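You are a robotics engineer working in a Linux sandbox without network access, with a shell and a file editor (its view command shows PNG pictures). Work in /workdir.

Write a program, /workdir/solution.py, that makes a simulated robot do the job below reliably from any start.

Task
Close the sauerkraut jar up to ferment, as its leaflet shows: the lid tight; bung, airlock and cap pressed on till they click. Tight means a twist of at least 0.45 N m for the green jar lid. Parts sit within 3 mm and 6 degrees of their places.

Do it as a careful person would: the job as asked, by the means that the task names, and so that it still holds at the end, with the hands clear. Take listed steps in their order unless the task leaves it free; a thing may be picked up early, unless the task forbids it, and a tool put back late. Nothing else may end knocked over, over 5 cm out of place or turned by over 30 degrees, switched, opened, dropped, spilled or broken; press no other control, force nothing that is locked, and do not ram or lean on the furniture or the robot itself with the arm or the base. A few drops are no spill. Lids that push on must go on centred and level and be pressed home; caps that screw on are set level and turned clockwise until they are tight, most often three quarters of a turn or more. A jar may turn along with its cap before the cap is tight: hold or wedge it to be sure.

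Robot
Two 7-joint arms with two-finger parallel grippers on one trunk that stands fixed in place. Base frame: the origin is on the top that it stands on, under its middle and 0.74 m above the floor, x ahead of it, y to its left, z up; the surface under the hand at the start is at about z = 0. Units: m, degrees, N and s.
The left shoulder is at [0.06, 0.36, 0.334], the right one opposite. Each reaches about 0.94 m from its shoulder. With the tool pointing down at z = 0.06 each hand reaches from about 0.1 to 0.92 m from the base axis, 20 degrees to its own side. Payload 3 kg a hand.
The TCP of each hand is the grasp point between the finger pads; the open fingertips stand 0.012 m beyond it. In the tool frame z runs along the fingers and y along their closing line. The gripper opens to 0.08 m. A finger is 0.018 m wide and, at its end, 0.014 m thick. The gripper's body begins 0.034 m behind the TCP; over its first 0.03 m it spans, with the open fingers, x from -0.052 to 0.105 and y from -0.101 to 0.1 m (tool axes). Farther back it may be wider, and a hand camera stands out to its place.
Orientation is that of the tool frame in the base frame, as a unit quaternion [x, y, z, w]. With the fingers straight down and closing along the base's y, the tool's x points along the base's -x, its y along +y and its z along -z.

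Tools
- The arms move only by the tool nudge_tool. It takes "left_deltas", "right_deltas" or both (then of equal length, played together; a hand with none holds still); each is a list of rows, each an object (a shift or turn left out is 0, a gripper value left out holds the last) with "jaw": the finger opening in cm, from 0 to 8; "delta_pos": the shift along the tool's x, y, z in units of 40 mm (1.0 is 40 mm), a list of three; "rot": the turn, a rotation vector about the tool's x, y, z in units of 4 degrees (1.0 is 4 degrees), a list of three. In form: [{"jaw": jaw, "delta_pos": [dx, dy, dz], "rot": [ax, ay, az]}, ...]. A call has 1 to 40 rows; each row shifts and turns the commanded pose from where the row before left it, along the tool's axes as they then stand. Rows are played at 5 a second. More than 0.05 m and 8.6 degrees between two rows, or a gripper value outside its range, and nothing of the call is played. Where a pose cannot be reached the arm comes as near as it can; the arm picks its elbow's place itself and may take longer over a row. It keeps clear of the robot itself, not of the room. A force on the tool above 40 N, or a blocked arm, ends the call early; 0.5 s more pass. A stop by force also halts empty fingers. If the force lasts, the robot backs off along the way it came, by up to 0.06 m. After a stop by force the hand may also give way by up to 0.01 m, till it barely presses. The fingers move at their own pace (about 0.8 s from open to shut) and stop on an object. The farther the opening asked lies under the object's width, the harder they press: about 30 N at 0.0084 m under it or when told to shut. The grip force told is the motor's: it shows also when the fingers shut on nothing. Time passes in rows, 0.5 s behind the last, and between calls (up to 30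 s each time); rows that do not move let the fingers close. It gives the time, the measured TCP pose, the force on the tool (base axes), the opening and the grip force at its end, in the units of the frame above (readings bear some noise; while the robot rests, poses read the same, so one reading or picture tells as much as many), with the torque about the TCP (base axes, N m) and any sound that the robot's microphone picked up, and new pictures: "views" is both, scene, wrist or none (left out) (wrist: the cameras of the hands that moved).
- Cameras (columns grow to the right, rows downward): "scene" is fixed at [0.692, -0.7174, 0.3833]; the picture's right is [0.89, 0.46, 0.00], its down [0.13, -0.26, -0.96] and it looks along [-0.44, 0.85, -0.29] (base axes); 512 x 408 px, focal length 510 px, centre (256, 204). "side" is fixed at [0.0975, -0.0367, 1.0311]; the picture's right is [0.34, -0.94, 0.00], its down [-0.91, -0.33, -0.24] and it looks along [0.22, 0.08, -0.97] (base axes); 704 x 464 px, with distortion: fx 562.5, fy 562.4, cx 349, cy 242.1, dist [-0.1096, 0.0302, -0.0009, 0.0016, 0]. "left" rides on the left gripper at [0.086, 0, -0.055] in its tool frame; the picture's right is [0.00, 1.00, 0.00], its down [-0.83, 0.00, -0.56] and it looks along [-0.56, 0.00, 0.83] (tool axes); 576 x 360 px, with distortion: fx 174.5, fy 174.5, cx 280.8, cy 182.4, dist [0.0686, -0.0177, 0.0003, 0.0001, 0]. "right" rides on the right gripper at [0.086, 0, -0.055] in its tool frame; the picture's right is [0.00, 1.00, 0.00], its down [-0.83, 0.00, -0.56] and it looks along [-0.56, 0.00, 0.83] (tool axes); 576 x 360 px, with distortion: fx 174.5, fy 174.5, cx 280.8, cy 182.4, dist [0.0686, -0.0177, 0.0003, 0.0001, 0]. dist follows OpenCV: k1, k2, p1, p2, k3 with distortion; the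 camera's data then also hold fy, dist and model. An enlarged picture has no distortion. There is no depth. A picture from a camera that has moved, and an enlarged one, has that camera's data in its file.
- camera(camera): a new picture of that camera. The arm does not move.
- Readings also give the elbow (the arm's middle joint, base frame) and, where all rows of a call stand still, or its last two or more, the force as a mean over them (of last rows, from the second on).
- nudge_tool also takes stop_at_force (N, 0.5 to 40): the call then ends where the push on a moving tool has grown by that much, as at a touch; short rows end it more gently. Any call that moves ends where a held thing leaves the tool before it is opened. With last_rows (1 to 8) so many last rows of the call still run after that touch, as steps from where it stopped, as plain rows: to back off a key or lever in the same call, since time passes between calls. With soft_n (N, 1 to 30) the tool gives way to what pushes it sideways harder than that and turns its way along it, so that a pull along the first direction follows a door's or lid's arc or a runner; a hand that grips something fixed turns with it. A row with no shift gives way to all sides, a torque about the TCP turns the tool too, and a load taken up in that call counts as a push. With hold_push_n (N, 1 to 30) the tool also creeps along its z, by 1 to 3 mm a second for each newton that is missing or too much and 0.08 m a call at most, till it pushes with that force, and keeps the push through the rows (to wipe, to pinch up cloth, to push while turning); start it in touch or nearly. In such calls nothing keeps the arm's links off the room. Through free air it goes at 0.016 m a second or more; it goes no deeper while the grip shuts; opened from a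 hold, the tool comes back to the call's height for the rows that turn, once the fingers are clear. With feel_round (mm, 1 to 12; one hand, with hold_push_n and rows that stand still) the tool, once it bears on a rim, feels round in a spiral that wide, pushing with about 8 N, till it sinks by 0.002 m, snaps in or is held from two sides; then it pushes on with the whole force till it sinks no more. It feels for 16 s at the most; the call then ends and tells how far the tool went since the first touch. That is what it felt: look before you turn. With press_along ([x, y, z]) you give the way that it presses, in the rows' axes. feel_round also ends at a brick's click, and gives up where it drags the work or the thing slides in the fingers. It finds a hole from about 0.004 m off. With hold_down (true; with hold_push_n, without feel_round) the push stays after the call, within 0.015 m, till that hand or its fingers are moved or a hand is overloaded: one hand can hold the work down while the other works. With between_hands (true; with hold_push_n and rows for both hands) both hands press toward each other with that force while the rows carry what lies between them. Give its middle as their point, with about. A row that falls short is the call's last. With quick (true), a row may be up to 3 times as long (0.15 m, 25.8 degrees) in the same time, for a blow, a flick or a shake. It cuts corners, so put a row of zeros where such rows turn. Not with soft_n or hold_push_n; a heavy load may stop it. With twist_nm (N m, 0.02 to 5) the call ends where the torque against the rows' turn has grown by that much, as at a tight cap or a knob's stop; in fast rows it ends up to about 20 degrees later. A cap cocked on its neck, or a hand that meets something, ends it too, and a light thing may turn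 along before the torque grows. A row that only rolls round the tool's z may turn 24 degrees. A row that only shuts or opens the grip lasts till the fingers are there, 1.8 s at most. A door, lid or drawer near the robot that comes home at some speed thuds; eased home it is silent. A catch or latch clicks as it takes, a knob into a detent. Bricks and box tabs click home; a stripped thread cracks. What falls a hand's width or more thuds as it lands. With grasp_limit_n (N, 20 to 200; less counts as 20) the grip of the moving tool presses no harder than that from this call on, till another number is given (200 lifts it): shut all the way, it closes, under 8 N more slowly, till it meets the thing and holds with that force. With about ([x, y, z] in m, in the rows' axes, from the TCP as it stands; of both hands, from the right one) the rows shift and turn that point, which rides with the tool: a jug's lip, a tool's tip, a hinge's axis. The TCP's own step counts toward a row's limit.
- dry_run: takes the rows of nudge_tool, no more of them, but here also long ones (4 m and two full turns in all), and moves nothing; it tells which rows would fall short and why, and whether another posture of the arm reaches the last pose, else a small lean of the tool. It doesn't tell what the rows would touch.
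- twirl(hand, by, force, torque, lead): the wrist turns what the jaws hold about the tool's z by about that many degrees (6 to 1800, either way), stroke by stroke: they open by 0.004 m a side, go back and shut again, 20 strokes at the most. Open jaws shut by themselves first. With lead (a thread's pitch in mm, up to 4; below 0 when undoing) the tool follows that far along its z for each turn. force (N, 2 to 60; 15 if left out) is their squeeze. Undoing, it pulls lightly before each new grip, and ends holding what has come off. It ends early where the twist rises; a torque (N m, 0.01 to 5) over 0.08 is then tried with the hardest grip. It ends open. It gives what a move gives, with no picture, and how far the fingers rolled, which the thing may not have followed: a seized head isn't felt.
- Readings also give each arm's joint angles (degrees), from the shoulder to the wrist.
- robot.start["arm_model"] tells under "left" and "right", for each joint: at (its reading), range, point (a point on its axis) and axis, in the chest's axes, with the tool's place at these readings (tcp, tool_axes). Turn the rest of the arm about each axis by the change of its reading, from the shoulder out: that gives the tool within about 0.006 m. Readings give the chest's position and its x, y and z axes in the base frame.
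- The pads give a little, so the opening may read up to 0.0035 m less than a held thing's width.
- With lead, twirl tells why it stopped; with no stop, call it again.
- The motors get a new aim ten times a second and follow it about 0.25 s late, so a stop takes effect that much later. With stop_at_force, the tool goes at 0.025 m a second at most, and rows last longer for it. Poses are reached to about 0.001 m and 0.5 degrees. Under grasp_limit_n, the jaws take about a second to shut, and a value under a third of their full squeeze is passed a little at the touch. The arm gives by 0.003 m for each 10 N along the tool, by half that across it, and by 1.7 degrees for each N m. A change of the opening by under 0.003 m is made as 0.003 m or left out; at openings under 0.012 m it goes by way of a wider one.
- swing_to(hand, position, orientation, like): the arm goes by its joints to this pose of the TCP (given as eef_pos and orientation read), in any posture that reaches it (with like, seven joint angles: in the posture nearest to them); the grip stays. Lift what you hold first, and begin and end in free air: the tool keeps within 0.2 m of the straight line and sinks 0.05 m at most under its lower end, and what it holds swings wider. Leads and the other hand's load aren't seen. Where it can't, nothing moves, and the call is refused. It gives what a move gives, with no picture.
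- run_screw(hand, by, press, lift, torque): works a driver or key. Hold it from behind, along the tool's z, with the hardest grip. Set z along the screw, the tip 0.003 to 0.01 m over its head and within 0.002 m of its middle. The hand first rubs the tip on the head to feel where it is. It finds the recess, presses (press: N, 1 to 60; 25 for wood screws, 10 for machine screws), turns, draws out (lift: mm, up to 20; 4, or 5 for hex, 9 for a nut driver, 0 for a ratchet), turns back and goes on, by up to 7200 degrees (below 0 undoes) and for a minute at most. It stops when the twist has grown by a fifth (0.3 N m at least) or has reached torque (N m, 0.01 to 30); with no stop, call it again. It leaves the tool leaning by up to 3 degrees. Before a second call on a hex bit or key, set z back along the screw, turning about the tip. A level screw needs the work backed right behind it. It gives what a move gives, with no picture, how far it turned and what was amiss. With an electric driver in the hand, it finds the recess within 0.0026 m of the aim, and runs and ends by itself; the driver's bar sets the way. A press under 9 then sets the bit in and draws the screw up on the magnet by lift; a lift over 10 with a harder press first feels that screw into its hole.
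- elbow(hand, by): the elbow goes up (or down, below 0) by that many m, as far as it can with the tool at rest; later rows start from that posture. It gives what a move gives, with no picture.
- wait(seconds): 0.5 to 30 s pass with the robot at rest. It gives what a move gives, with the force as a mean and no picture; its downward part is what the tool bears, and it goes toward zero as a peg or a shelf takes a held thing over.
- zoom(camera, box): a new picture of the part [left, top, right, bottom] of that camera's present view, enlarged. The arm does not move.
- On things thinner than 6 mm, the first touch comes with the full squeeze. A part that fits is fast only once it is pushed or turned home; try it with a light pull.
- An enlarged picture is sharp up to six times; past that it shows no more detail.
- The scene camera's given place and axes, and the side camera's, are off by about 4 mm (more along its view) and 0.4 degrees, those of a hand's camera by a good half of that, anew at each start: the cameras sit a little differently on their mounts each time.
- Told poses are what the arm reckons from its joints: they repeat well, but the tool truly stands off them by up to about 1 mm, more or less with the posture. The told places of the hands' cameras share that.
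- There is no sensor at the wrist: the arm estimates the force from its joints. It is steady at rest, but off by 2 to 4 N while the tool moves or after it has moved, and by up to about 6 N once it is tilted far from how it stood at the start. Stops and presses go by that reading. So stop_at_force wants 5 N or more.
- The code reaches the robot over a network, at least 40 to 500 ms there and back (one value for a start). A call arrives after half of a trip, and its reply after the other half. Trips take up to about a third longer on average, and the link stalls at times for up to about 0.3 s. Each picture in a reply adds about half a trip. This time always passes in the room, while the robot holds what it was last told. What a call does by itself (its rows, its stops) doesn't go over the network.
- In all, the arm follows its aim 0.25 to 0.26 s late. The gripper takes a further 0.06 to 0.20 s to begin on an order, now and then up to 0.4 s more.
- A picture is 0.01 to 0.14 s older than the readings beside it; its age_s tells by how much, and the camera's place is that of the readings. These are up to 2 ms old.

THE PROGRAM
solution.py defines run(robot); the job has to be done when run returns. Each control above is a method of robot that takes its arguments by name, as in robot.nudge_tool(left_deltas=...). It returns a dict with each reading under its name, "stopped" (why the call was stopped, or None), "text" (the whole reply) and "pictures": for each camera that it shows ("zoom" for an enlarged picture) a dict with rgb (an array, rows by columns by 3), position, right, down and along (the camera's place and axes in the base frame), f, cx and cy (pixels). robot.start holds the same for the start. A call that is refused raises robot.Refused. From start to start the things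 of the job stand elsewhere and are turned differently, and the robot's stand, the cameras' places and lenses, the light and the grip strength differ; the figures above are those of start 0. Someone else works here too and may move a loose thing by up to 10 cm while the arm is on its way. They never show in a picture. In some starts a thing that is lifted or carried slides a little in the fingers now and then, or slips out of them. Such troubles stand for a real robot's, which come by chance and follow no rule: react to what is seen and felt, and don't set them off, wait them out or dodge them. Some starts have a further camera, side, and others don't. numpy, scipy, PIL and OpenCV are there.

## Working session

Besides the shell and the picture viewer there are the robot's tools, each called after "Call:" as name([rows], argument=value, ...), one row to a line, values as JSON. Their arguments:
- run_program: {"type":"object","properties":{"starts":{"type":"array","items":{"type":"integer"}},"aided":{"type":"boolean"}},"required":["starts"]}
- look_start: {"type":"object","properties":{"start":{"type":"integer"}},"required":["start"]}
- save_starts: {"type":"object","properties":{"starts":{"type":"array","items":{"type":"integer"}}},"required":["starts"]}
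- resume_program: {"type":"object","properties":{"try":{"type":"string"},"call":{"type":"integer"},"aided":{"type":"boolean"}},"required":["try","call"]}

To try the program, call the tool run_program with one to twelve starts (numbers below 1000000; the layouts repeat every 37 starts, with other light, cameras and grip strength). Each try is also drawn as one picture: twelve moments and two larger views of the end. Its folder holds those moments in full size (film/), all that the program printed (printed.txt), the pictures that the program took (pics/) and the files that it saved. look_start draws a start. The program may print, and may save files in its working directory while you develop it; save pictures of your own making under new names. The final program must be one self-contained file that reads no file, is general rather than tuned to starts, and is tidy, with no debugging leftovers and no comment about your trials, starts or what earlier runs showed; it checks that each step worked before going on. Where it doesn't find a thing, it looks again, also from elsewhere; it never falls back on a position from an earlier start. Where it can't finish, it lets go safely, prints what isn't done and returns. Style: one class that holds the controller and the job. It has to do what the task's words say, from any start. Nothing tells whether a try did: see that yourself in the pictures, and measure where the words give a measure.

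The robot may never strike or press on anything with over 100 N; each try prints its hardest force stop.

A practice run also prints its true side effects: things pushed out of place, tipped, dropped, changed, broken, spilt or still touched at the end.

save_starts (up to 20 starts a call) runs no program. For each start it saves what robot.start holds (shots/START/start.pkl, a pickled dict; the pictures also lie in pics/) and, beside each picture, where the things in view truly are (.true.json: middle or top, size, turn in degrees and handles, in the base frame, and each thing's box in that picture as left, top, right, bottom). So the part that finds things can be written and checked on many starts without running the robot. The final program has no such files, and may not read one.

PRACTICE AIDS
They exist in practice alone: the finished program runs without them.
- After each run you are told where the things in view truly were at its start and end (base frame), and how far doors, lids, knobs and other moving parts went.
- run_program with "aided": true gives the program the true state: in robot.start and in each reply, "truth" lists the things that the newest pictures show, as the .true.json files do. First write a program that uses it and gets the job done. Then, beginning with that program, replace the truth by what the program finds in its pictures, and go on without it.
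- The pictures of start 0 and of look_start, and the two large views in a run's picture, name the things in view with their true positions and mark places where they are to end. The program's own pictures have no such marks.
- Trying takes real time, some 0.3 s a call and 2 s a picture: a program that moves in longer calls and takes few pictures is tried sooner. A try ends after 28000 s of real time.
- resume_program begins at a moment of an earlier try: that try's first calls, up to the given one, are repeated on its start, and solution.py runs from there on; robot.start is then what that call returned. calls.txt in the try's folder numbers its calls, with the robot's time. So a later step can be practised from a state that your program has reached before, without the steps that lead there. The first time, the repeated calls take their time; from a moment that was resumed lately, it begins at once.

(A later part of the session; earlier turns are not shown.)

```bash
cd /workdir; cat src/b_arm.py src/c_shapes.py
```

```text
# The arms.
HANDS = ('left', 'right')
OTHER = {'left': 'right', 'right': 'left'}
SHOULDER = {'left': np.array([0.06, 0.36, 0.334]), 'right': np.array([0.06, -0.36, 0.334])}
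JOINT_SIGN = {'left': np.array([-1, 1, -1, -1, -1, -1, -1]),
              'right': np.array([1, 1, 1, -1, 1, -1, 1])}
JOINT_ZERO = np.array([0, 0, 0, 0, 0, 180, 0])
JOINT_LOW = np.array([-164, -99, -164, 6, -164, -33, -209])
JOINT_HIGH = np.array([164, 99, 164, 174, 164, 179, 119])
ROLL_RANGE = np.array([JOINT_LOW[6] + 12, JOINT_HIGH[6] - 12])
EASY_POSTURE = np.array([25, 0, 0, 130, 0, 55, -45])
EASY_RANGE = np.array([120, 90, 90, 150, 110, 110, 250])
PARKED = np.array([-65, -20, 0, 135, 0, 65, -45])
UPPER_ARM, FOREARM, ELBOW_OFFSET, WRIST_OFFSET, TOOL_LENGTH = 0.316, 0.384, 0.0825, 0.088, 0.207
LINKS = [shift(X * across) @ turn(X, twist) @ shift(Z * along) for across, twist, along in (
    (0, 0, 0), (0, -90, 0), (0, 90, UPPER_ARM), (ELBOW_OFFSET, 90, 0),
    (-ELBOW_OFFSET, -90, FOREARM), (0, 90, 0), (WRIST_OFFSET, 90, 0))]
FLANGE = shift(Z * TOOL_LENGTH) @ turn(Z, 180)
POINTING_DOWN = turn(Y, 180)
CAMERA = shift([0.086, 0, -0.055]) @ turn(Y, -34.17) @ turn(Z, 90)

# The robot as spheres (x, y, z, radius). A finger is given from its pad's face.
FINGER = np.array(
    [(x, y, z, 2) for x in (-7, 0, 7) for y in (2, 12) for z in (10, 3, -4)]
    + [(0, 12, -14, 10), (0, 16, -26, 11)]) / 1000
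PALM = np.array(
    beads((0, -84, -56, 25), (0, 84, -56, 25), 9) + beads((0, -74, -86, 35), (0, 74, -86, 35), 6)
    + [(-39, 0, -54, 21), (-39, 0, -70, 21), (93, 0, -66, 25), (70, 0, -78, 15), (50, 0, -87, 15),
       (0, 0, -125, 50), (0, 0, -160, 52), (48, 48, -125, 26), (48, -48, -125, 26)]) / 1000
LIMBS = {link: np.array(spheres) / 1000 for link, spheres in {
    2: beads((0, 0, -190, 70), (0, 0, -70, 70), 3) + [(82, 45, 0, 70), (82, -45, 0, 70)],
    4: beads((0, 0, -300, 72), (0, 0, -210, 72), 2) + beads((0, 65, -150, 50), (0, 75, -70, 45), 2)
    + [(0, 55, 0, 70)],
    5: [(0, 0, 0, 65), (88, 30, 0, 62), (88, -10, 0, 60)]}.items()}
COLUMN = np.array(
    beads((0, 0, -190, 135), (0, 0, -70, 105), 3)
    + [(0, 0, 0, 135), (-10, 0, -290, 120), (-80, 0, -290, 120)]) / 1000
BULGES, BULGE_RADIUS = np.outer([0.075, -0.075], Z), 0.125
MAST = np.array(
    beads((10, 0, 100, 45), (-150, 0, 860, 45), 16) + beads((-70, 0, 90, 60), (70, 0, 90, 60), 3)
    + [(0, 0, 30, 60)]) / 1000
# Corners of a finger's dark pad, and the boxes of a finger and the palm that hide a camera's view.
PAD = [(9, 9.4, 9.1), (9, 8.8, -5.7), (-9, 8.2, -5.5), (9, 2, 9.1), (9, 2, -5.7), (-9, 2, -5.5)]
BLINDS = [((-10, 10), (-1.5, 15), (-6, 13)), ((-11.5, 11.5), (7, 28), (-22, -5)),
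          ((-11.5, 11.5), (11, 28), (-40, -20)), ((-24, 24), (-50, 100), (-45, -33))]


def arm_frames(hand, joints):
    """The frames of the seven joints and of the tool, for each row of joint angles."""
    frame, frames = shift(SHOULDER[hand]), []
    for link, angle in zip(LINKS, (np.atleast_2d(joints) * JOINT_SIGN[hand] + JOINT_ZERO).T):
        frame = frame @ link @ turn(Z, angle)
        frames.append(frame)
    return np.stack(frames + [frame @ FLANGE], 1)


def arm_postures(hand, tools, last_joint):
    """The four postures that reach each tool pose with the last joint as given; else nan."""
    def dot(first, second):
        return (first * second).sum(-1, keepdims=True)

    q7 = np.radians(last_joint * JOINT_SIGN[hand][6])[..., None]
    x7, y7, z7 = -tools[..., :3, 0], -tools[..., :3, 1], tools[..., :3, 2]
    x6 = np.cos(q7) * x7 - np.sin(q7) * y7
    span = SHOULDER[hand] - tools[..., :3, 3] + TOOL_LENGTH * z7 + WRIST_OFFSET * x6
    upper, fore = np.hypot(UPPER_ARM, ELBOW_OFFSET), np.hypot(FOREARM, ELBOW_OFFSET)
    postures = []
    with np.errstate(invalid='ignore', divide='ignore'):
        q4 = (np.arccos((upper ** 2 + fore ** 2 - dot(span, span)) / (2 * upper * fore)) - np.pi
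              - np.arctan2(ELBOW_OFFSET, UPPER_ARM) - np.arctan2(ELBOW_OFFSET, FOREARM))
        across = ELBOW_OFFSET * (1 - np.cos(q4)) - UPPER_ARM * np.sin(q4)
        along = ELBOW_OFFSET * np.sin(q4) - UPPER_ARM * np.cos(q4) - FOREARM
        a, b = dot(span, x6), -dot(span, z7)
        for wrist in (1, -1):
            q6 = np.arctan2(a, b) + wrist * np.arccos(along / np.hypot(a, b))
            q6 = (q6 + 0.5) % (2 * np.pi) - 0.5
            z5, x5 = np.sin(q6) * x6 - np.cos(q6) * z7, np.cos(q6) * x6 + np.sin(q6) * z7
            x4 = (span - along * z5) / across
            z4 = np.cross(x4, z5)
            q5 = np.arctan2(-dot(x5, z4), dot(x5, x4))
            x3, z3 = np.cos(q4) * x4 - np.sin(q4) * z5, np.sin(q4) * x4 + np.cos(q4) * z5
            for side in (1, -1):
                q1 = np.arctan2(side * z3[..., 1:2], side * z3[..., :1])
                q2 = side * np.arccos(np.clip(z3[..., 2:], -1, 1))
                q3 = np.arctan2(-side * z4[..., 2:], -side * x3[..., 2:])
                postures.append(np.concatenate(np.broadcast_arrays(q1, q2, q3, q4, q5, q6, q7), -1))
    return (np.degrees(np.stack(postures, -2)) - JOINT_ZERO) * JOINT_SIGN[hand]


def follow(hand, joints, tools):
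    """The postures that reach the tool poses from these with the least motion, and the misses."""
    for _ in range(5):
        frames = arm_frames(hand, joints)
        axes = frames[:, :7, :3, 2] * JOINT_SIGN[hand][:, None]
        effects = np.dstack([np.cross(axes, frames[:, 7:, :3, 3] - frames[:, :7, :3, 3]), axes / 5])
        miss = np.c_[tools[:, :3, 3] - frames[:, 7, :3, 3],
                     np.radians(turn_of(tools @ np.linalg.inv(frames[:, 7]))) / 5]
        gram = np.swapaxes(effects, 1, 2) @ effects + 1e-4 * np.eye(6)
        joints = joints + np.degrees(effects @ np.linalg.solve(gram, miss[..., None]))[..., 0]
    return joints, np.linalg.norm(miss, axis=1)


def strain(joints):
    """What speaks against a posture: joints near their ends, or far from their easy angles."""
    spare = np.minimum(joints - JOINT_LOW, JOINT_HIGH - joints)
    costs = (4 / np.maximum(spare, 1) + ((joints - EASY_POSTURE) / EASY_RANGE) ** 2).sum(-1)
    return np.where(spare.min(-1) > 3, costs, np.inf)


def hand_spheres(opening):
    finger = FINGER + [0, opening / 2, 0, 0]
    return np.vstack([finger, finger * [1, -1, 1, 1], PALM])


def arm_spheres(frames):
    """Middles and radii of the spheres that make up an arm, from the upper arm to the palm."""
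    links = {**LIMBS, 7: PALM}
    middles = [carry(frames[:, link], spheres[:, :3]) for link, spheres in links.items()]
    return np.concatenate(middles, 1), np.vstack(list(links.values()))[:, 3]


# The things. A colour is told against the table's wood, as logarithms of the brightness and of
# red and blue over green.
CELL, RIM = 0.00025, 0.012
WOOD, DARK_WOOD = (0, 0, 0), (-0.43, 0.04, 0.15)
PAPER, GLARE = (0.32, -0.17, 0.31), (0.8, -0.2, 0.38)
TONES = np.array([[1 / 3, 1 / 3, 1 / 3], [1, -1, 0], [0, -1, 1]])
BOARD = 0.009


def ring(radii, height, count=16):
    """Points on level circles, the circles along the last but one axis."""
    radii, height = np.broadcast_arrays(np.atleast_1d(radii), height)
    return carry(turn(Z, np.arange(count) * 360 / count), np.c_[radii, 0 * radii, height])


def turned(colour, profile, coloured=None):
    """A solid of revolution from its (radius, height) profile, and that of its coloured part."""
    profile, coloured = np.array(profile) / 1000, np.array(coloured or profile) / 1000
    (bore, _), (radius, height) = profile.min(0), profile.max(0)
    mask = np.zeros((int((height + 2 * RIM) / CELL), int((radius + RIM) / CELL)), np.uint8)
    cv2.fillPoly(mask, [np.int32((profile + [0, RIM]) / CELL * 16)], 1, shift=4)
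    outside, inside = (cv2.distanceTransform(part, cv2.DIST_L2, 5) for part in (1 - mask, mask))
    hull = ConvexHull(np.vstack([profile, profile * [-1, 1]]) - [0, height / 2])
    rests = [(np.degrees(np.arctan2(abs(across), -along)), -offset)
             for (across, along, offset), ends in zip(hull.equations, hull.points[hull.simplices])
             if across > -1e-6 and np.linalg.norm(ends[0] - ends[1]) > 0.009]
    rests.sort(key=lambda rest: (1 < rest[0] < 179, rest[0]))
    if radius > height:
        rests.append((np.degrees(np.arcsin(BOARD / radius)), height / 2))
    reach, level = np.hypot(radius, height / 2), height * 0.6
    return SimpleNamespace(
        colour=colour, profile=profile, coloured=coloured, radius=radius, height=height, reach=reach,
        middle=Z * height / 2, table=(outside - inside) * CELL, rests=rests,
        spacing=max((radius - bore) / 5, 0.003), yaws=[0],
        within=ring(bore + (radius - bore) * np.array([0.35, 0.7]), level).reshape(-1, 3),
        around=ring(reach + np.array([0.004, 0.01]), level).reshape(-1, 3))


def block(colour, face, planes, yaws):
    """A convex body: the corners of the face that shows, and its planes (normal, offset)."""
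    face, planes = np.array(face) / 1000, np.array(planes, float)
    middle = face.mean(0)
    outline = np.linspace(face, np.roll(face, 1, 0), 6, endpoint=False).reshape(-1, 3) - middle
    return SimpleNamespace(
        colour=colour, face=face, reach=np.linalg.norm(face[0] - middle), middle=middle, table=None,
        normals=unit(planes[:, :3]), offsets=planes[:, 3] / 1000, spacing=0.012, yaws=yaws,
        within=middle + 0.86 * outline, around=middle + 1.14 * outline)


def board(half):
    return block(DARK_WOOD, [(half, half, 9), (-half, half, 9), (-half, -half, 9), (half, -half, 9)],
                 [(*normal, half) for normal in (X, -X, Y, -Y)] + [(*Z, 9)], np.arange(0, 90, 6))


def distance(shape, points):
    """How far points, given in a shape's frame, lie outside it."""
    if shape.table is None:
        return (points @ shape.normals.T - shape.offsets).max(-1)
    rows, columns = (points[..., 2] + RIM) / CELL, np.hypot(points[..., 0], points[..., 1]) / CELL
    row = np.clip(rows, 0, shape.table.shape[0] - 1)
    column = np.minimum(columns, shape.table.shape[1] - 1)
    near = shape.table[(row + 0.5).astype(int), (column + 0.5).astype(int)]
    return near + np.hypot(rows - row, columns - column) * CELL


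SHAPES = {
    'leaflet': block(PAPER, [(-96.5, -210, 3), (-96.5, 210, 3), (55, 210, 265), (55, -210, 265)],
                     [(-262, 0, 151.5, 85), (*X, 97), (*Y, 210), (*-Y, 210), (*Z, 265)],
                     np.arange(-60, 61, 5)),
    'jar': turned((0.05, -0.18, -0.03), [
        (0, 0), (54, 0), (54, 89.4), (46, 98.6), (46, 118), (42, 118), (42, 98.6), (49.6, 89.4),
        (49.6, 79.5), (0, 79.5)], [(0, 56), (49.6, 56), (49.6, 79.5), (0, 79.5)]),
    'lid': turned((-0.3, -0.52, 0.08), [
        (47.5, 0), (50.4, 0), (50.4, 21.9), (23.6, 21.9), (23.6, 37), (8.8, 37), (8.8, 18), (47.5, 18)]),
    'seal': turned((-0.1, 0.43, -0.19), [
        (37.4, 0), (41.6, 0), (41.6, 7), (45.9, 7), (45.9, 12), (37.4, 12)]),
    'guard': turned((0.52, -0.21, 0.33), [(0, 0), (39, 0), (39, 4), (6, 4), (6, 31), (3.5, 35), (0, 35)]),
    'weight': turned((0, -0.37, 0.5), [(6.9, 0), (34, 0), (34, 11), (13, 11), (13, 28), (6.9, 28)]),
    'cap': turned((-0.43, 0.7, 0.23), [(18.5, 0), (21, 0), (21, 13), (0, 13), (0, 10), (18.5, 10)]),
    'bell': turned((-0.1, -0.04, -0.72), [(8, 0), (10.5, 0), (10.5, 35), (0, 35), (0, 33), (8, 33)]),
    'bung': turned((-0.98, -0.15, 0.32), [
        (4.9, 0), (7.2, 0), (8.6, 2.7), (8.6, 13), (12.9, 13), (12.9, 25), (6, 25), (4.9, 23)]),
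    'body': turned((0.22, -0.25, 0.4), [
        (0, 0), (3, 0), (4.3, 3), (4.3, 20), (11, 20), (18, 24.8), (18, 75), (15.5, 75), (15.5, 26),
        (0, 26)]),
    'large board': board(125),
    'small board': board(80),
    'stand': turned(WOOD, [(4.8, 0), (20, 0), (20, 24), (4.8, 24)]),
}


def underside(name, pose):
    """The height of a round thing's lowest point."""
    return carry(pose, ring(*SHAPES[name].profile.T))[..., 2].min()


def step(host, seat, loose, holds, squeeze, press_jaws=None):
    """How a part goes on, in mm.

    seat: the height of its foot over its host's foot when it is home.
    loose: how much higher it stands when the hand has set it on.
    holds: where it can be pinched, as (way off the axis, width, lowest level, highest level).
    press_jaws: for a push fit, the opening with which both fingertips stand on its top."""
    return SimpleNamespace(host=host, seat=seat / 1000, loose=loose / 1000,
                           holds=np.array(holds) / 1000, squeeze=squeeze / 1000,
                           press_jaws=press_jaws and press_jaws / 1000)


STEPS = {
    'guard': step('jar', 80, 0, [(0, 12, 6, 33)], 10),
    'weight': step('guard', 4, 0, [(0, 26, 12, 28), (0, 68, 0, 11)], 12),
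    'seal': step('jar', 111, 5, [(41.6, 8.5, 4, 12), (-41.6, 8.5, 4, 12)], 10, 72),
    'lid': step('jar', 105, 7.5, [(0, 47.2, 22, 37)], 12),
    'bung': step('lid', 24, 10, [(0, 25.8, 13, 25), (0, 17.2, 2, 13)], 8, 4),
    'body': step('bung', 5, 8.5, [(0, 36, 26, 75)], 4, 20),
    'bell': step('body', 30, 19, [(0, 21, 0, 35)], 4),
    'cap': step('body', 66, 1.5, [(0, 42, 0, 13)], 4, 12),
}
SPINS = turn(Z, np.arange(0, 360, 15))
BLIND, DROP = 0.35, 0.015
KNOB, PITCH, THREAD, TIGHT = 0.0375, 0.005, 540, 0.45
LOOKOUTS = [('right', 0.38, -0.15), ('left', 0.34, 0.28), ('right', 0.3, 0.05), ('right', 0.3, -0.42),
            ('left', 0.3, 0.52), ('right', 0.55, -0.38), ('left', 0.55, 0.45), ('left', 0.45, 0),
            ('left', 0.14, 0.22), ('right', 0.14, -0.22)]


def grips_on(name, off_axis, width, low, high):
    """Tool poses, in a part's frame, at which the pads cover enough of a hold; and their costs."""
    shape = SHAPES[name]
    level, side, tilt = grid(np.arange(low - 0.008, high + 0.008, max((high - low) / 14, 0.001)),
                             np.arange(-2, 3) * 0.003, np.arange(-165, 181, 15))
    grips = shift(np.c_[side, off_axis + 0 * side, level]) @ POINTING_DOWN @ turn(Y, tilt)
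    line = carry(np.linalg.inv(grips), np.linspace([0, off_axis, low], [0, off_axis, high], 100))
    covered = (np.abs(line[..., ::2] - [0, 0.0035]) < 0.0085).all(-1).mean(1) * (high - low)
    spheres = hand_spheres(width + 0.002)
    free = (distance(shape, carry(grips, spheres[:, :3])) > spheres[:, 3]).all(1)
    good = free & (covered > 0.007)
    costs = (0.006 / (np.maximum(covered, 0.007) - 0.004) + 80 * np.abs(side)
             + 4 * (tilt % 90 > 0) + 1.5 * (tilt > 20))
    return grips[good], tilt[good], costs[good]
```

```bash
cd /workdir; cat src/d_see.py src/f_find.py
```

```text
# Pictures.
def project(view, points):
    """Pixels and depths of points."""
    points = local(view.eye, points)
    depth = np.maximum(points[..., 2], 0.005)
    return points[..., :2] / depth[..., None] * view.focal + view.centre, depth


def rays(view, pixels):
    flat = (pixels - view.centre) / view.focal
    return np.insert(flat, 2, 1, -1) @ view.eye[:3, :3].T


def sample(image, pixels):
    """An image's values at a table of pixels; zero outside it."""
    return cv2.remap(image, np.float32(pixels), None, cv2.INTER_LINEAR)


def likeness(view, wood, colour):
    """For each pixel, from -1 to 1: whether it has this colour rather than a background's."""
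    def tones_of(rgb):
        logs = np.log((np.minimum(rgb, 255) + 10) / (wood + 10))
        return np.float32(logs @ TONES.T)

    def odds(typical):
        spread = 0.03 + 0.16 * np.abs(typical)
        spread = np.float32([0.2, *np.maximum(spread[1:], 0.7 * spread[1:].max())])
        usual = np.vstack([np.add(typical, np.outer([-0.3, 0, 0.3, 0.55], X)),
                           np.average([typical, GLARE], 0, (3, 1))])
        shown = tones_of((wood + 10) * np.exp(usual @ np.linalg.inv(TONES).T) - 10)
        return sum((1 + (((tones - tone) / spread) ** 2).sum(-1) / 6) ** -4 for tone in shown) / 2

    tones = tones_of(shrink(view.rgb))
    backgrounds = {WOOD: 1, DARK_WOOD: 1, PAPER: shrink(view.paper)}
    rivals = sum(share * odds(rival) for rival, share in backgrounds.items() if rival != colour)
    like = 2 / (1 + (rivals + 0.04) / odds(colour)) - 1
    return cv2.resize(np.float32(like), view.free.shape[::-1]) * view.free


def shrink(image):
    return cv2.resize(image, None, fx=0.5, fy=0.5, interpolation=cv2.INTER_AREA)


def silhouette(view, shape, pose):
    """The pixels that a thing's colour covers."""
    if shape.table is None:
        patches = [project(view, carry(pose, shape.face))[0]]
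    else:
        mesh = project(view, carry(pose, ring(*shape.coloured.T, 20)))[0]
        patches = np.stack([np.roll(mesh, corner, (0, 1))
                            for corner in ((0, 0), (0, 1), (1, 1), (1, 0))], 2).reshape(-1, 4, 2)
    mask = np.zeros(view.free.shape, np.uint8)
    for patch in np.int32(np.clip(patches, -9999, 9999)):
        cv2.fillConvexPoly(mask, patch, 1)
    return np.float32(mask)


def slide(view, clues, marks, middle, reach):
    """How far to shift a thing, on its level, so that its marks lie best on a picture's clues."""
    pixel, depth = project(view, middle)
    pad = int(min(reach * view.focal / depth, 160) / 2) + 1
    sums = cv2.matchTemplate(np.pad(clues, ((pad, pad), (pad, pad), (0, 0))), marks, cv2.TM_CCORR)
    ray = rays(view, pixel + 2 * (np.array(cv2.minMaxLoc(sums)[3]) - pad))
    eye = view.eye[:3, 3]
    return sums.max(), shift(eye + ray * (middle - eye)[2] / min(ray[2], -0.05) - middle)


def edge_field(rgb):
    """Strength and direction of the colour edges, as a vector at twice the normal's angle."""
    smooth = cv2.GaussianBlur(rgb, (0, 0), 1.1)
    level = cv2.GaussianBlur(rgb.mean(-1), (0, 0), 6)[..., None] + 30
    gx, gy = (cv2.Sobel(smooth, -1, *order) / 8 / level for order in ((1, 0), (0, 1)))
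    field = np.dstack([(gx * gx - gy * gy).sum(-1), 2 * (gx * gy).sum(-1)])
    return cv2.GaussianBlur(field, (0, 0), 0.8) / 0.015 ** 2


def edge_normals(view, points, tangents):
    """Pixels, depths and normals of edge points, and the normals at twice their angle."""
    pixels, depth = project(view, points)
    nx, ny = (unit(project(view, points + 1e-4 * tangents)[0] - pixels) @ [[0, 1], [-1, 0]]).T
    return pixels, depth, np.c_[nx, ny], np.c_[nx * nx - ny * ny, 2 * nx * ny]


def nearest_edges(view, points, tangents, reach):
    """For points on a model's edges: the picture's edge within reach pixels across each.

    Gives the way in space in which each point is seen to be off, by how much in metres and in
    pixels, and how clear that edge is."""
    pixels, depth, normals, doubled = edge_normals(view, points, tangents)
    steps = np.arange(-reach - 1, reach + 2)
    field = sample(view.field, pixels[:, None] + steps[:, None] * normals[:, None])
    strength = np.sqrt(np.maximum((field * doubled[:, None]).sum(-1), 0))
    before, here, after = strength[:, :-2], strength[:, 1:-1], strength[:, 2:]
    clear = ((here >= before) & (here > after)) * here / (here + 1)
    best = np.arange(len(points)), (clear * np.exp(-(steps[1:-1] / reach) ** 2)).argmax(1)
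    between = (after - before)[best] / np.maximum(2 * (2 * here - before - after)[best], 1e-6)
    offsets = steps[1:-1][best[1]] + np.clip(between, -0.5, 0.5)
    lean = -(normals * (pixels - view.centre)).sum(1) / view.focal
    ways = np.c_[normals, lean] @ view.eye[:3, :3].T
    return ways, offsets * depth / view.focal, offsets, clear[best]


def wire_edges(segments, count=20):
    """Points and tangents along straight edges."""
    points = np.linspace(segments[:, 0], segments[:, 1], count + 2, axis=1)[:, 1:-1]
    return points.reshape(-1, 3), np.repeat(unit(segments[:, 1] - segments[:, 0]), count, 0)


def round_edges(shape, eye):
    """Points and tangents on the rims and flanks of a solid that are seen from eye."""
    spacing = max(shape.radius, shape.height / 2) / 12
    points, tangents = [], []
    for (r, z), (next_r, next_z) in zip(shape.profile, np.roll(shape.profile, -1, 0)):
        around = np.linspace(0, 2 * np.pi, int(2 * np.pi * r / spacing), endpoint=False)
        points.append(np.c_[r * np.cos(around), r * np.sin(around), z + 0 * around])
        tangents.append(np.c_[-np.sin(around), np.cos(around), 0 * around])
        if next_z > z:
            graze = (r + (next_r - r) / (next_z - z) * (eye[2] - z)) / (np.hypot(*eye[:2]) + 1e-9)
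            for side in (1, -1) if abs(graze) < 1 else ():
                around = np.arctan2(eye[1], eye[0]) + side * np.arccos(graze)
                ends = np.outer([r, next_r], [np.cos(around), np.sin(around), 0])
                ends[:, 2] = z, next_z
                flank = wire_edges(ends[None], int(np.hypot(next_r - r, next_z - z) / spacing))
                points.append(flank[0])
                tangents.append(flank[1])
    points, tangents = np.vstack(points), np.vstack(tangents)
    steps = np.linspace(0.15, 1, 45) ** 2 * np.hypot(2 * shape.radius, shape.height)
    sights = points[:, None] + steps[:, None] * unit(eye - points)[:, None]
    seen = distance(shape, sights).min(1) > -1.2 * CELL
    return points[seen], tangents[seen]


def pad_edges(opening):
    """The edges of the dark finger pads that a hand's own camera sees."""
    corners = np.array(PAD) / 1000 + opening / 2 * Y
    one = corners[[[0, 1], [1, 2], [0, 3], [1, 4], [2, 5]]]
    return wire_edges(np.vstack([one, one * [1, -1, 1]]), 12)


def fit_edges(view, edges, guess, middle, slack, reaches, axes=np.eye(3)):
    """Moves a model from its guessed pose till its edges lie on the picture's.

    edges(pose) gives the points and tangents that show. slack tells how far the model's middle
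    may be off along the axes, and how far it may be turned about them. Gives the pose, and how
    well the picture bears out each point."""
    pose, frame = guess, np.kron(np.eye(2), axes.T)
    stiffness = frame.T @ np.diag(np.r_[slack[:3], np.radians(slack[3:])] ** -2.0) @ frame
    for reach in reaches:
        points, tangents = edges(pose)
        if len(points) < 12:
            return pose, np.zeros(1)
        for _ in range(3):
            pivot = carry(pose, middle[None])[0]
            strayed = np.r_[pivot - carry(guess, middle[None])[0],
                            np.radians(turn_of(pose @ np.linalg.inv(guess)))]
            ways, misses, offsets, clear = nearest_edges(view, points, tangents, reach)
            rows = np.c_[ways, np.cross(points - pivot, ways)]
            pixel = np.linalg.norm(pivot - view.eye[:3, 3]) / view.focal
            step = np.zeros(6)
            for _ in range(3):
                left = (misses - rows @ step) / pixel / max(reach / 2.5, 0.8)
                weights = clear / (1 + left ** 2) ** 2 * 60 / len(points) / (pixel ** 2 + 1e-4 ** 2)
                step = np.linalg.solve(rows.T * weights @ rows + stiffness,
                                       rows.T * weights @ misses - stiffness @ strayed)
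            move = (shift(pivot + step[:3]) @ turn(unit(step[3:]), np.degrees(np.linalg.norm(step[3:])))
                    @ shift(-pivot))
            pose, points, tangents = move @ pose, carry(move, points), tangents @ move[:3, :3].T
    offsets, clear = nearest_edges(view, points, tangents, 2)[2:]
    return pose, np.minimum(clear * 2, 1) * np.exp(-(offsets / 2) ** 2)


    def view(self, hand, shot):
        rgb = np.float32(shot['rgb'])
        view = SimpleNamespace(hand=hand, eye=self.eye(hand), focal=shot['f'], rgb=rgb,
                               centre=np.array([shot['cx'], shot['cy']]), field=edge_field(rgb),
                               free=np.ones(rgb.shape[:2], np.float32))
        view.paper = np.zeros_like(view.free)
        if 'leaflet' in self.poses:
            view.paper = silhouette(view, SHAPES['leaflet'], self.poses['leaflet'])
        view.free[:3] = view.free[-3:] = view.free[:, :3] = view.free[:, -3:] = 0
        for box in BLINDS:
            corners = np.transpose(grid(*box)) / 1000 + self.opening(hand) / 2 * Y
            for side in (1, -1):
                pixels = project(view, carry(self.tool(hand), corners * [1, side, 1]))[0]
                cv2.fillConvexPoly(view.free, cv2.convexHull(np.int32(pixels)), 0)
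        return view

    def edges(self, view, name, pose):
        """The points and tangents of a thing's edges that would show at that pose."""
        shape, eye = SHAPES[name], view.eye[:3, 3]
        if shape.table is None:
            points, tangents = wire_edges(np.stack([shape.face, np.roll(shape.face, 1, 0)], 1), 40)
        else:
            points, tangents = round_edges(shape, local(pose, eye))
        points, tangents = carry(pose, points), tangents @ pose[:3, :3].T
        sights = points[:, None] + np.arange(0.004, 0.16, 0.004)[:, None] * unit(eye - points)[:, None]
        seen = sample(view.free, project(view, points)[0][None])[0] > 0.99
        for other, place in self.placed().items():
            if other != name and seen.any() and SHAPES[other].table is not None:
                seen[seen] = distance(SHAPES[other], local(place, sights[seen])).min(1) > -0.0005
        return points[seen], tangents[seen]

    def placed(self):
        """The poses of all things, the one in the hand included."""
        if not self.load:
            return self.poses
        return {**self.poses, self.load.name: self.tool(self.load.hand) @ self.load.pose}

    # ----- Finding things -----

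    def likely_places(self, view, name, middle, radius, level):
        """Upright poses around a point at which the picture shows a thing's colour and size."""
        shape = SHAPES[name]
        x, y, yaw = grid(*[np.arange(-radius, radius, shape.spacing)] * 2, shape.yaws)
        near = np.hypot(x, y) < radius
        poses = shift(np.c_[x + middle[0], y + middle[1], 0 * x + level][near]) @ turn(Z, yaw[near])
        like, scores = likeness(view, self.wood[view.hand], shape.colour), 0
        for points, sign in ((shape.within, 1), (shape.around, -1)):
            pixels = np.clip(project(view, carry(poses, points))[0], 0, np.array(like.shape[::-1]) - 1)
            values = np.where(view.free > 0, like, -0.6)[tuple(pixels.astype(int).T[::-1])]
            scores = scores + sign * values.mean(0) / 2
        middles = carry(poses, shape.middle[None])[:, 0]
        probes = middles * [1, 1, 0] + Z * (level + BOARD * (0.5 if 'board' in name else 1.2))
        for other, place in self.poses.items():
            if other != name and not {name, other} <= set(self.stack):
                scores[distance(SHAPES[other], local(place, probes)) < -0.002] = -1
        for _ in range(4):
            best = scores.argmax()
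            if scores[best] < 0.25:
                break
            yield poses[best]
            scores[np.linalg.norm(middles - middles[best], axis=1) < shape.reach] = -1

    def resting_poses(self, name, middle, level, spacing=15):
        """The ways in which a thing can lie on that level."""
        shape = SHAPES[name]
        return [shift([*middle[:2], level + height]) @ turn(Z, heading) @ turn(Y, tilt)
                @ shift(-shape.middle) for tilt, height in shape.rests
                for heading in np.arange(0, 360, spacing / max(np.sin(np.radians(tilt)), 0.01))]

    def best_matches(self, view, name, guesses, like, area):
        """The first few and the most telling of the guesses, each shifted to where it fits best."""
        shape, matches = SHAPES[name], []
        lines = view.field / (np.linalg.norm(view.field, axis=-1, keepdims=True) + 1)
        clues = shrink(np.dstack([like, lines * view.free[..., None]]))
        for guess in guesses:
            pixels, _, _, doubled = edge_normals(view, *self.edges(view, name, guess))
            marks = np.dstack([silhouette(view, shape, guess) / area, np.zeros_like(lines)])
            marks[pixels[:, 1].astype(int), pixels[:, 0].astype(int), 1:] = doubled / 130
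            score, move = slide(view, clues, shrink(marks), carry(guess, shape.middle[None])[0],
                                0.015 + shape.reach / 10)
            matches.append((score, move @ guess))
        ranked = sorted(matches[3:], key=lambda match: -match[0])
        return [pose for _, pose in matches[:3] + ranked[:6]]

    def best_fit(self, view, name, guesses, slack):
        """The pose that explains the picture best, with how well its edges and its colour show.

        slack is in mm and degrees, along the base's axes, or the tool's for a thing in the hand."""
        shape, slack = SHAPES[name], np.array(slack) / [1000, 1000, 1000, 1, 1, 1]
        like = likeness(view, self.wood[view.hand], shape.colour)
        held = bool(self.load) and self.load.name == name
        axes = self.tool(view.hand)[:3, :3] if held else np.eye(3)
        area = max(silhouette(view, shape, guesses[0]).sum(), 50)
        if not held:
            guesses = [guesses[0]] + self.best_matches(view, name, guesses, like, area)
        widest, fits = int(np.clip(np.sqrt(area) / 12, 5, 14)), []
        for start in guesses:
            pose, support = fit_edges(view, lambda pose: self.edges(view, name, pose), start,
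                                      shape.middle, slack, (widest, widest // 2 + 1, 3), axes)
            mask = silhouette(view, shape, pose) * view.free
            cover = (like * mask).sum()
            strayed = (30 * np.linalg.norm(np.diff(carry(np.array([pose, guesses[0]]), shape.middle[None]), axis=0))
                       + 0.015 * angle_between(pose[:3, 2], guesses[0][:3, 2]))
            fits.append((cover / area + (support - 0.4).sum() / 100 - held * strayed, support.mean(),
                         cover / max(mask.sum(), 50), pose))
        _, support, fill, pose = max(fits, key=lambda fit: fit[0])
        return pose, support, 1 if held else 0.6 if name in self.stack else fill

    def look_at(self, hand, name, guesses, slack):
        """A thing's pose from an enlarged picture of it; None if it is not near these guesses."""
        shape = SHAPES[name]
        view = self.picture(hand, carry(guesses[0], shape.middle[None])[0], shape.reach + 0.012)
        pose, support, fill = self.best_fit(view, name, guesses, slack)
        return pose if support + fill / 5 > 0.72 else None

    def calibrate(self, hand):
        """Finds where the camera truly sits by its view of the fingers."""
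        tool, (points, tangents) = self.tool(hand), pad_edges(self.opening(hand))
        view = self.picture(hand, tool[:3, 3], 0.058)
        pose, support = max(
            (fit_edges(view, lambda pose: (carry(pose, points), tangents @ pose[:3, :3].T), guess,
                       np.zeros(3), [0.02] * 3 + [0.01] * 3, (14, 7, 3))
             for guess in tool @ shift(np.transpose(grid(*[[-0.003, 0, 0.003]] * 3)))),
            key=lambda fit: fit[1].mean())
        if support.mean() < 0.65:
            raise self.Trouble(f'the {hand} camera does not show the fingers')
        self.camera[hand] = shift(-local(tool, pose[:3, 3])) @ self.camera[hand]

    def overview(self, hand, spot):
        """A wide picture from high over a spot."""
        self.stand_back(hand, spot, 0.5, (80,), (-20, 0, 20), (20,))
        if hand not in self.wood:
            self.calibrate(hand)
        view = self.picture(hand, spot + 0.06 * X, 0.36)
        if hand not in self.wood:
            table = np.transpose(grid(np.arange(0.14, 0.5, 0.01), np.arange(-0.5, 0.6, 0.01), [0]))
            pixels = project(view, table)[0][None]
            self.wood[hand] = np.median(sample(view.rgb, pixels)[sample(view.free, pixels) > 0.99], 0)
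        return view

    def search_areas(self, name, spot):
        """Where a thing may be in a wide picture of a spot: middles, radii and levels."""
        if name == 'stand':
            return [(pose[:3, 3], 0.075, BOARD) for other, pose in self.poses.items()
                    if other == 'small board']
        if name in self.stack:
            return [(spot, 0.3, self.poses[name][2, 3])]
        areas = [(spot, 0.42 if name == 'leaflet' else 0.3, 0)]
        if 'lid' in self.stack:
            areas.append((self.poses['lid'][:3, 3], 0.05, self.poses['lid'][2, 3] + 0.022))
        return areas

    def search(self, view, name, spot):
        """Tries the likely places of a thing in a wide picture; gives its pose or None."""
        loose = name in STEPS and name not in self.stack
        slack = (8, 8, 5, 10, 10, 10) if loose else (20, 20, 1, 0.2, 0.2, 5)
        for middle, radius, level in self.search_areas(name, spot):
            for place in self.likely_places(view, name, middle, radius, level):
                lying = loose and self.resting_poses(name, place[:3, 3], level + BOARD / 2)
                pose = self.look_at(view.hand, name, lying or [place], slack)
                if pose is not None and not (loose and self.in_jar(name, pose)):
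                    return pose
        return None

    def in_jar(self, name, pose):
        """Whether a pose lies inside the jar, whose glass can look like a clear part."""
        middle = carry(pose, SHAPES[name].middle[None])
        return 'jar' in self.poses and distance(SHAPES['jar'], local(self.poses['jar'], middle))[0] < 0

    def survey(self):
        """Looks from one lookout after another till every thing is found."""
        for hand, *spot in LOOKOUTS:
            spot = np.array([*spot, 0])
            try:
                view = self.overview(hand, spot)
            except self.Trouble:
                continue
            for name in SHAPES:
                if name not in self.poses:
                    pose = self.search(view, name, spot)
                    if pose is not None:
                        self.poses[name] = pose
            if len(self.poses) == len(SHAPES) and len(self.wood) == 2:
                break
        missing = [name for name in ('leaflet', 'jar', *STEPS) if name not in self.poses]
        if missing:
            raise self.Trouble('not found: ' + ', '.join(missing))
        self.stack, self.unseen_height = ['jar'], 0

    def find_again(self, name):
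        """Looks for a thing that is not where it was, first from over its last place."""
        last = self.poses[name][:3, 3] * [1, 1, 0]
        spots = sorted((np.array([*spot, 0]) for _, *spot in LOOKOUTS),
                       key=lambda spot: np.linalg.norm(spot - last))
        for spot in [last] + spots:
            hand = self.load.hand if self.load else self.nearest_hands(spot)[0]
            try:
                pose = self.search(self.overview(hand, spot), name, spot)
            except self.Trouble:
                continue
            if pose is not None:
                return self.note(name, pose)
        raise self.Trouble(f'the {name} is nowhere to be seen')

    def note(self, name, pose):
        """Takes a thing's new pose; the jar and all that is on it shift together."""
        if name in self.stack:
            middle = SHAPES[name].middle[None]
            move = shift((carry(pose, middle) - carry(self.poses[name], middle))[0])
            self.poses.update({other: move @ self.poses[other] for other in self.stack})
        self.poses[name] = pose

    def nearest_hands(self, point):
        return sorted(HANDS, key=lambda hand: np.linalg.norm(point - SHOULDER[hand]))

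    def inspect(self, name):
        """Takes a close, slanting look at a loose part, along its axis if it lies."""
        shape = SHAPES[name]
        for _ in range(3):
            pose = self.poses[name]
            middle = carry(pose, shape.middle[None])[0]
            headings = np.arange(0, 360, 20)
            if abs(pose[2, 2]) < 0.7:
                headings = np.degrees(np.arctan2(pose[1, 2], pose[0, 2])) + np.add.outer(
                    [0, 180], [-40, -20, 0, 20, 40]).ravel()
            hand = self.nearest_hands(middle)[0]
            self.stand_back(hand, middle, 0.17 + shape.radius, (50, 62), headings, skip=(name,))
            guesses = [pose] + self.resting_poses(name, middle, underside(name, pose))
            pose = self.look_at(hand, name, guesses, (6, 6, 6, 12, 12, 12))
            if pose is not None:
                return self.note(name, pose)
            self.shunned[hand].append(self.joints(hand))
            self.find_again(name)
        raise self.Trouble(f'the {name} cannot be made out')
```

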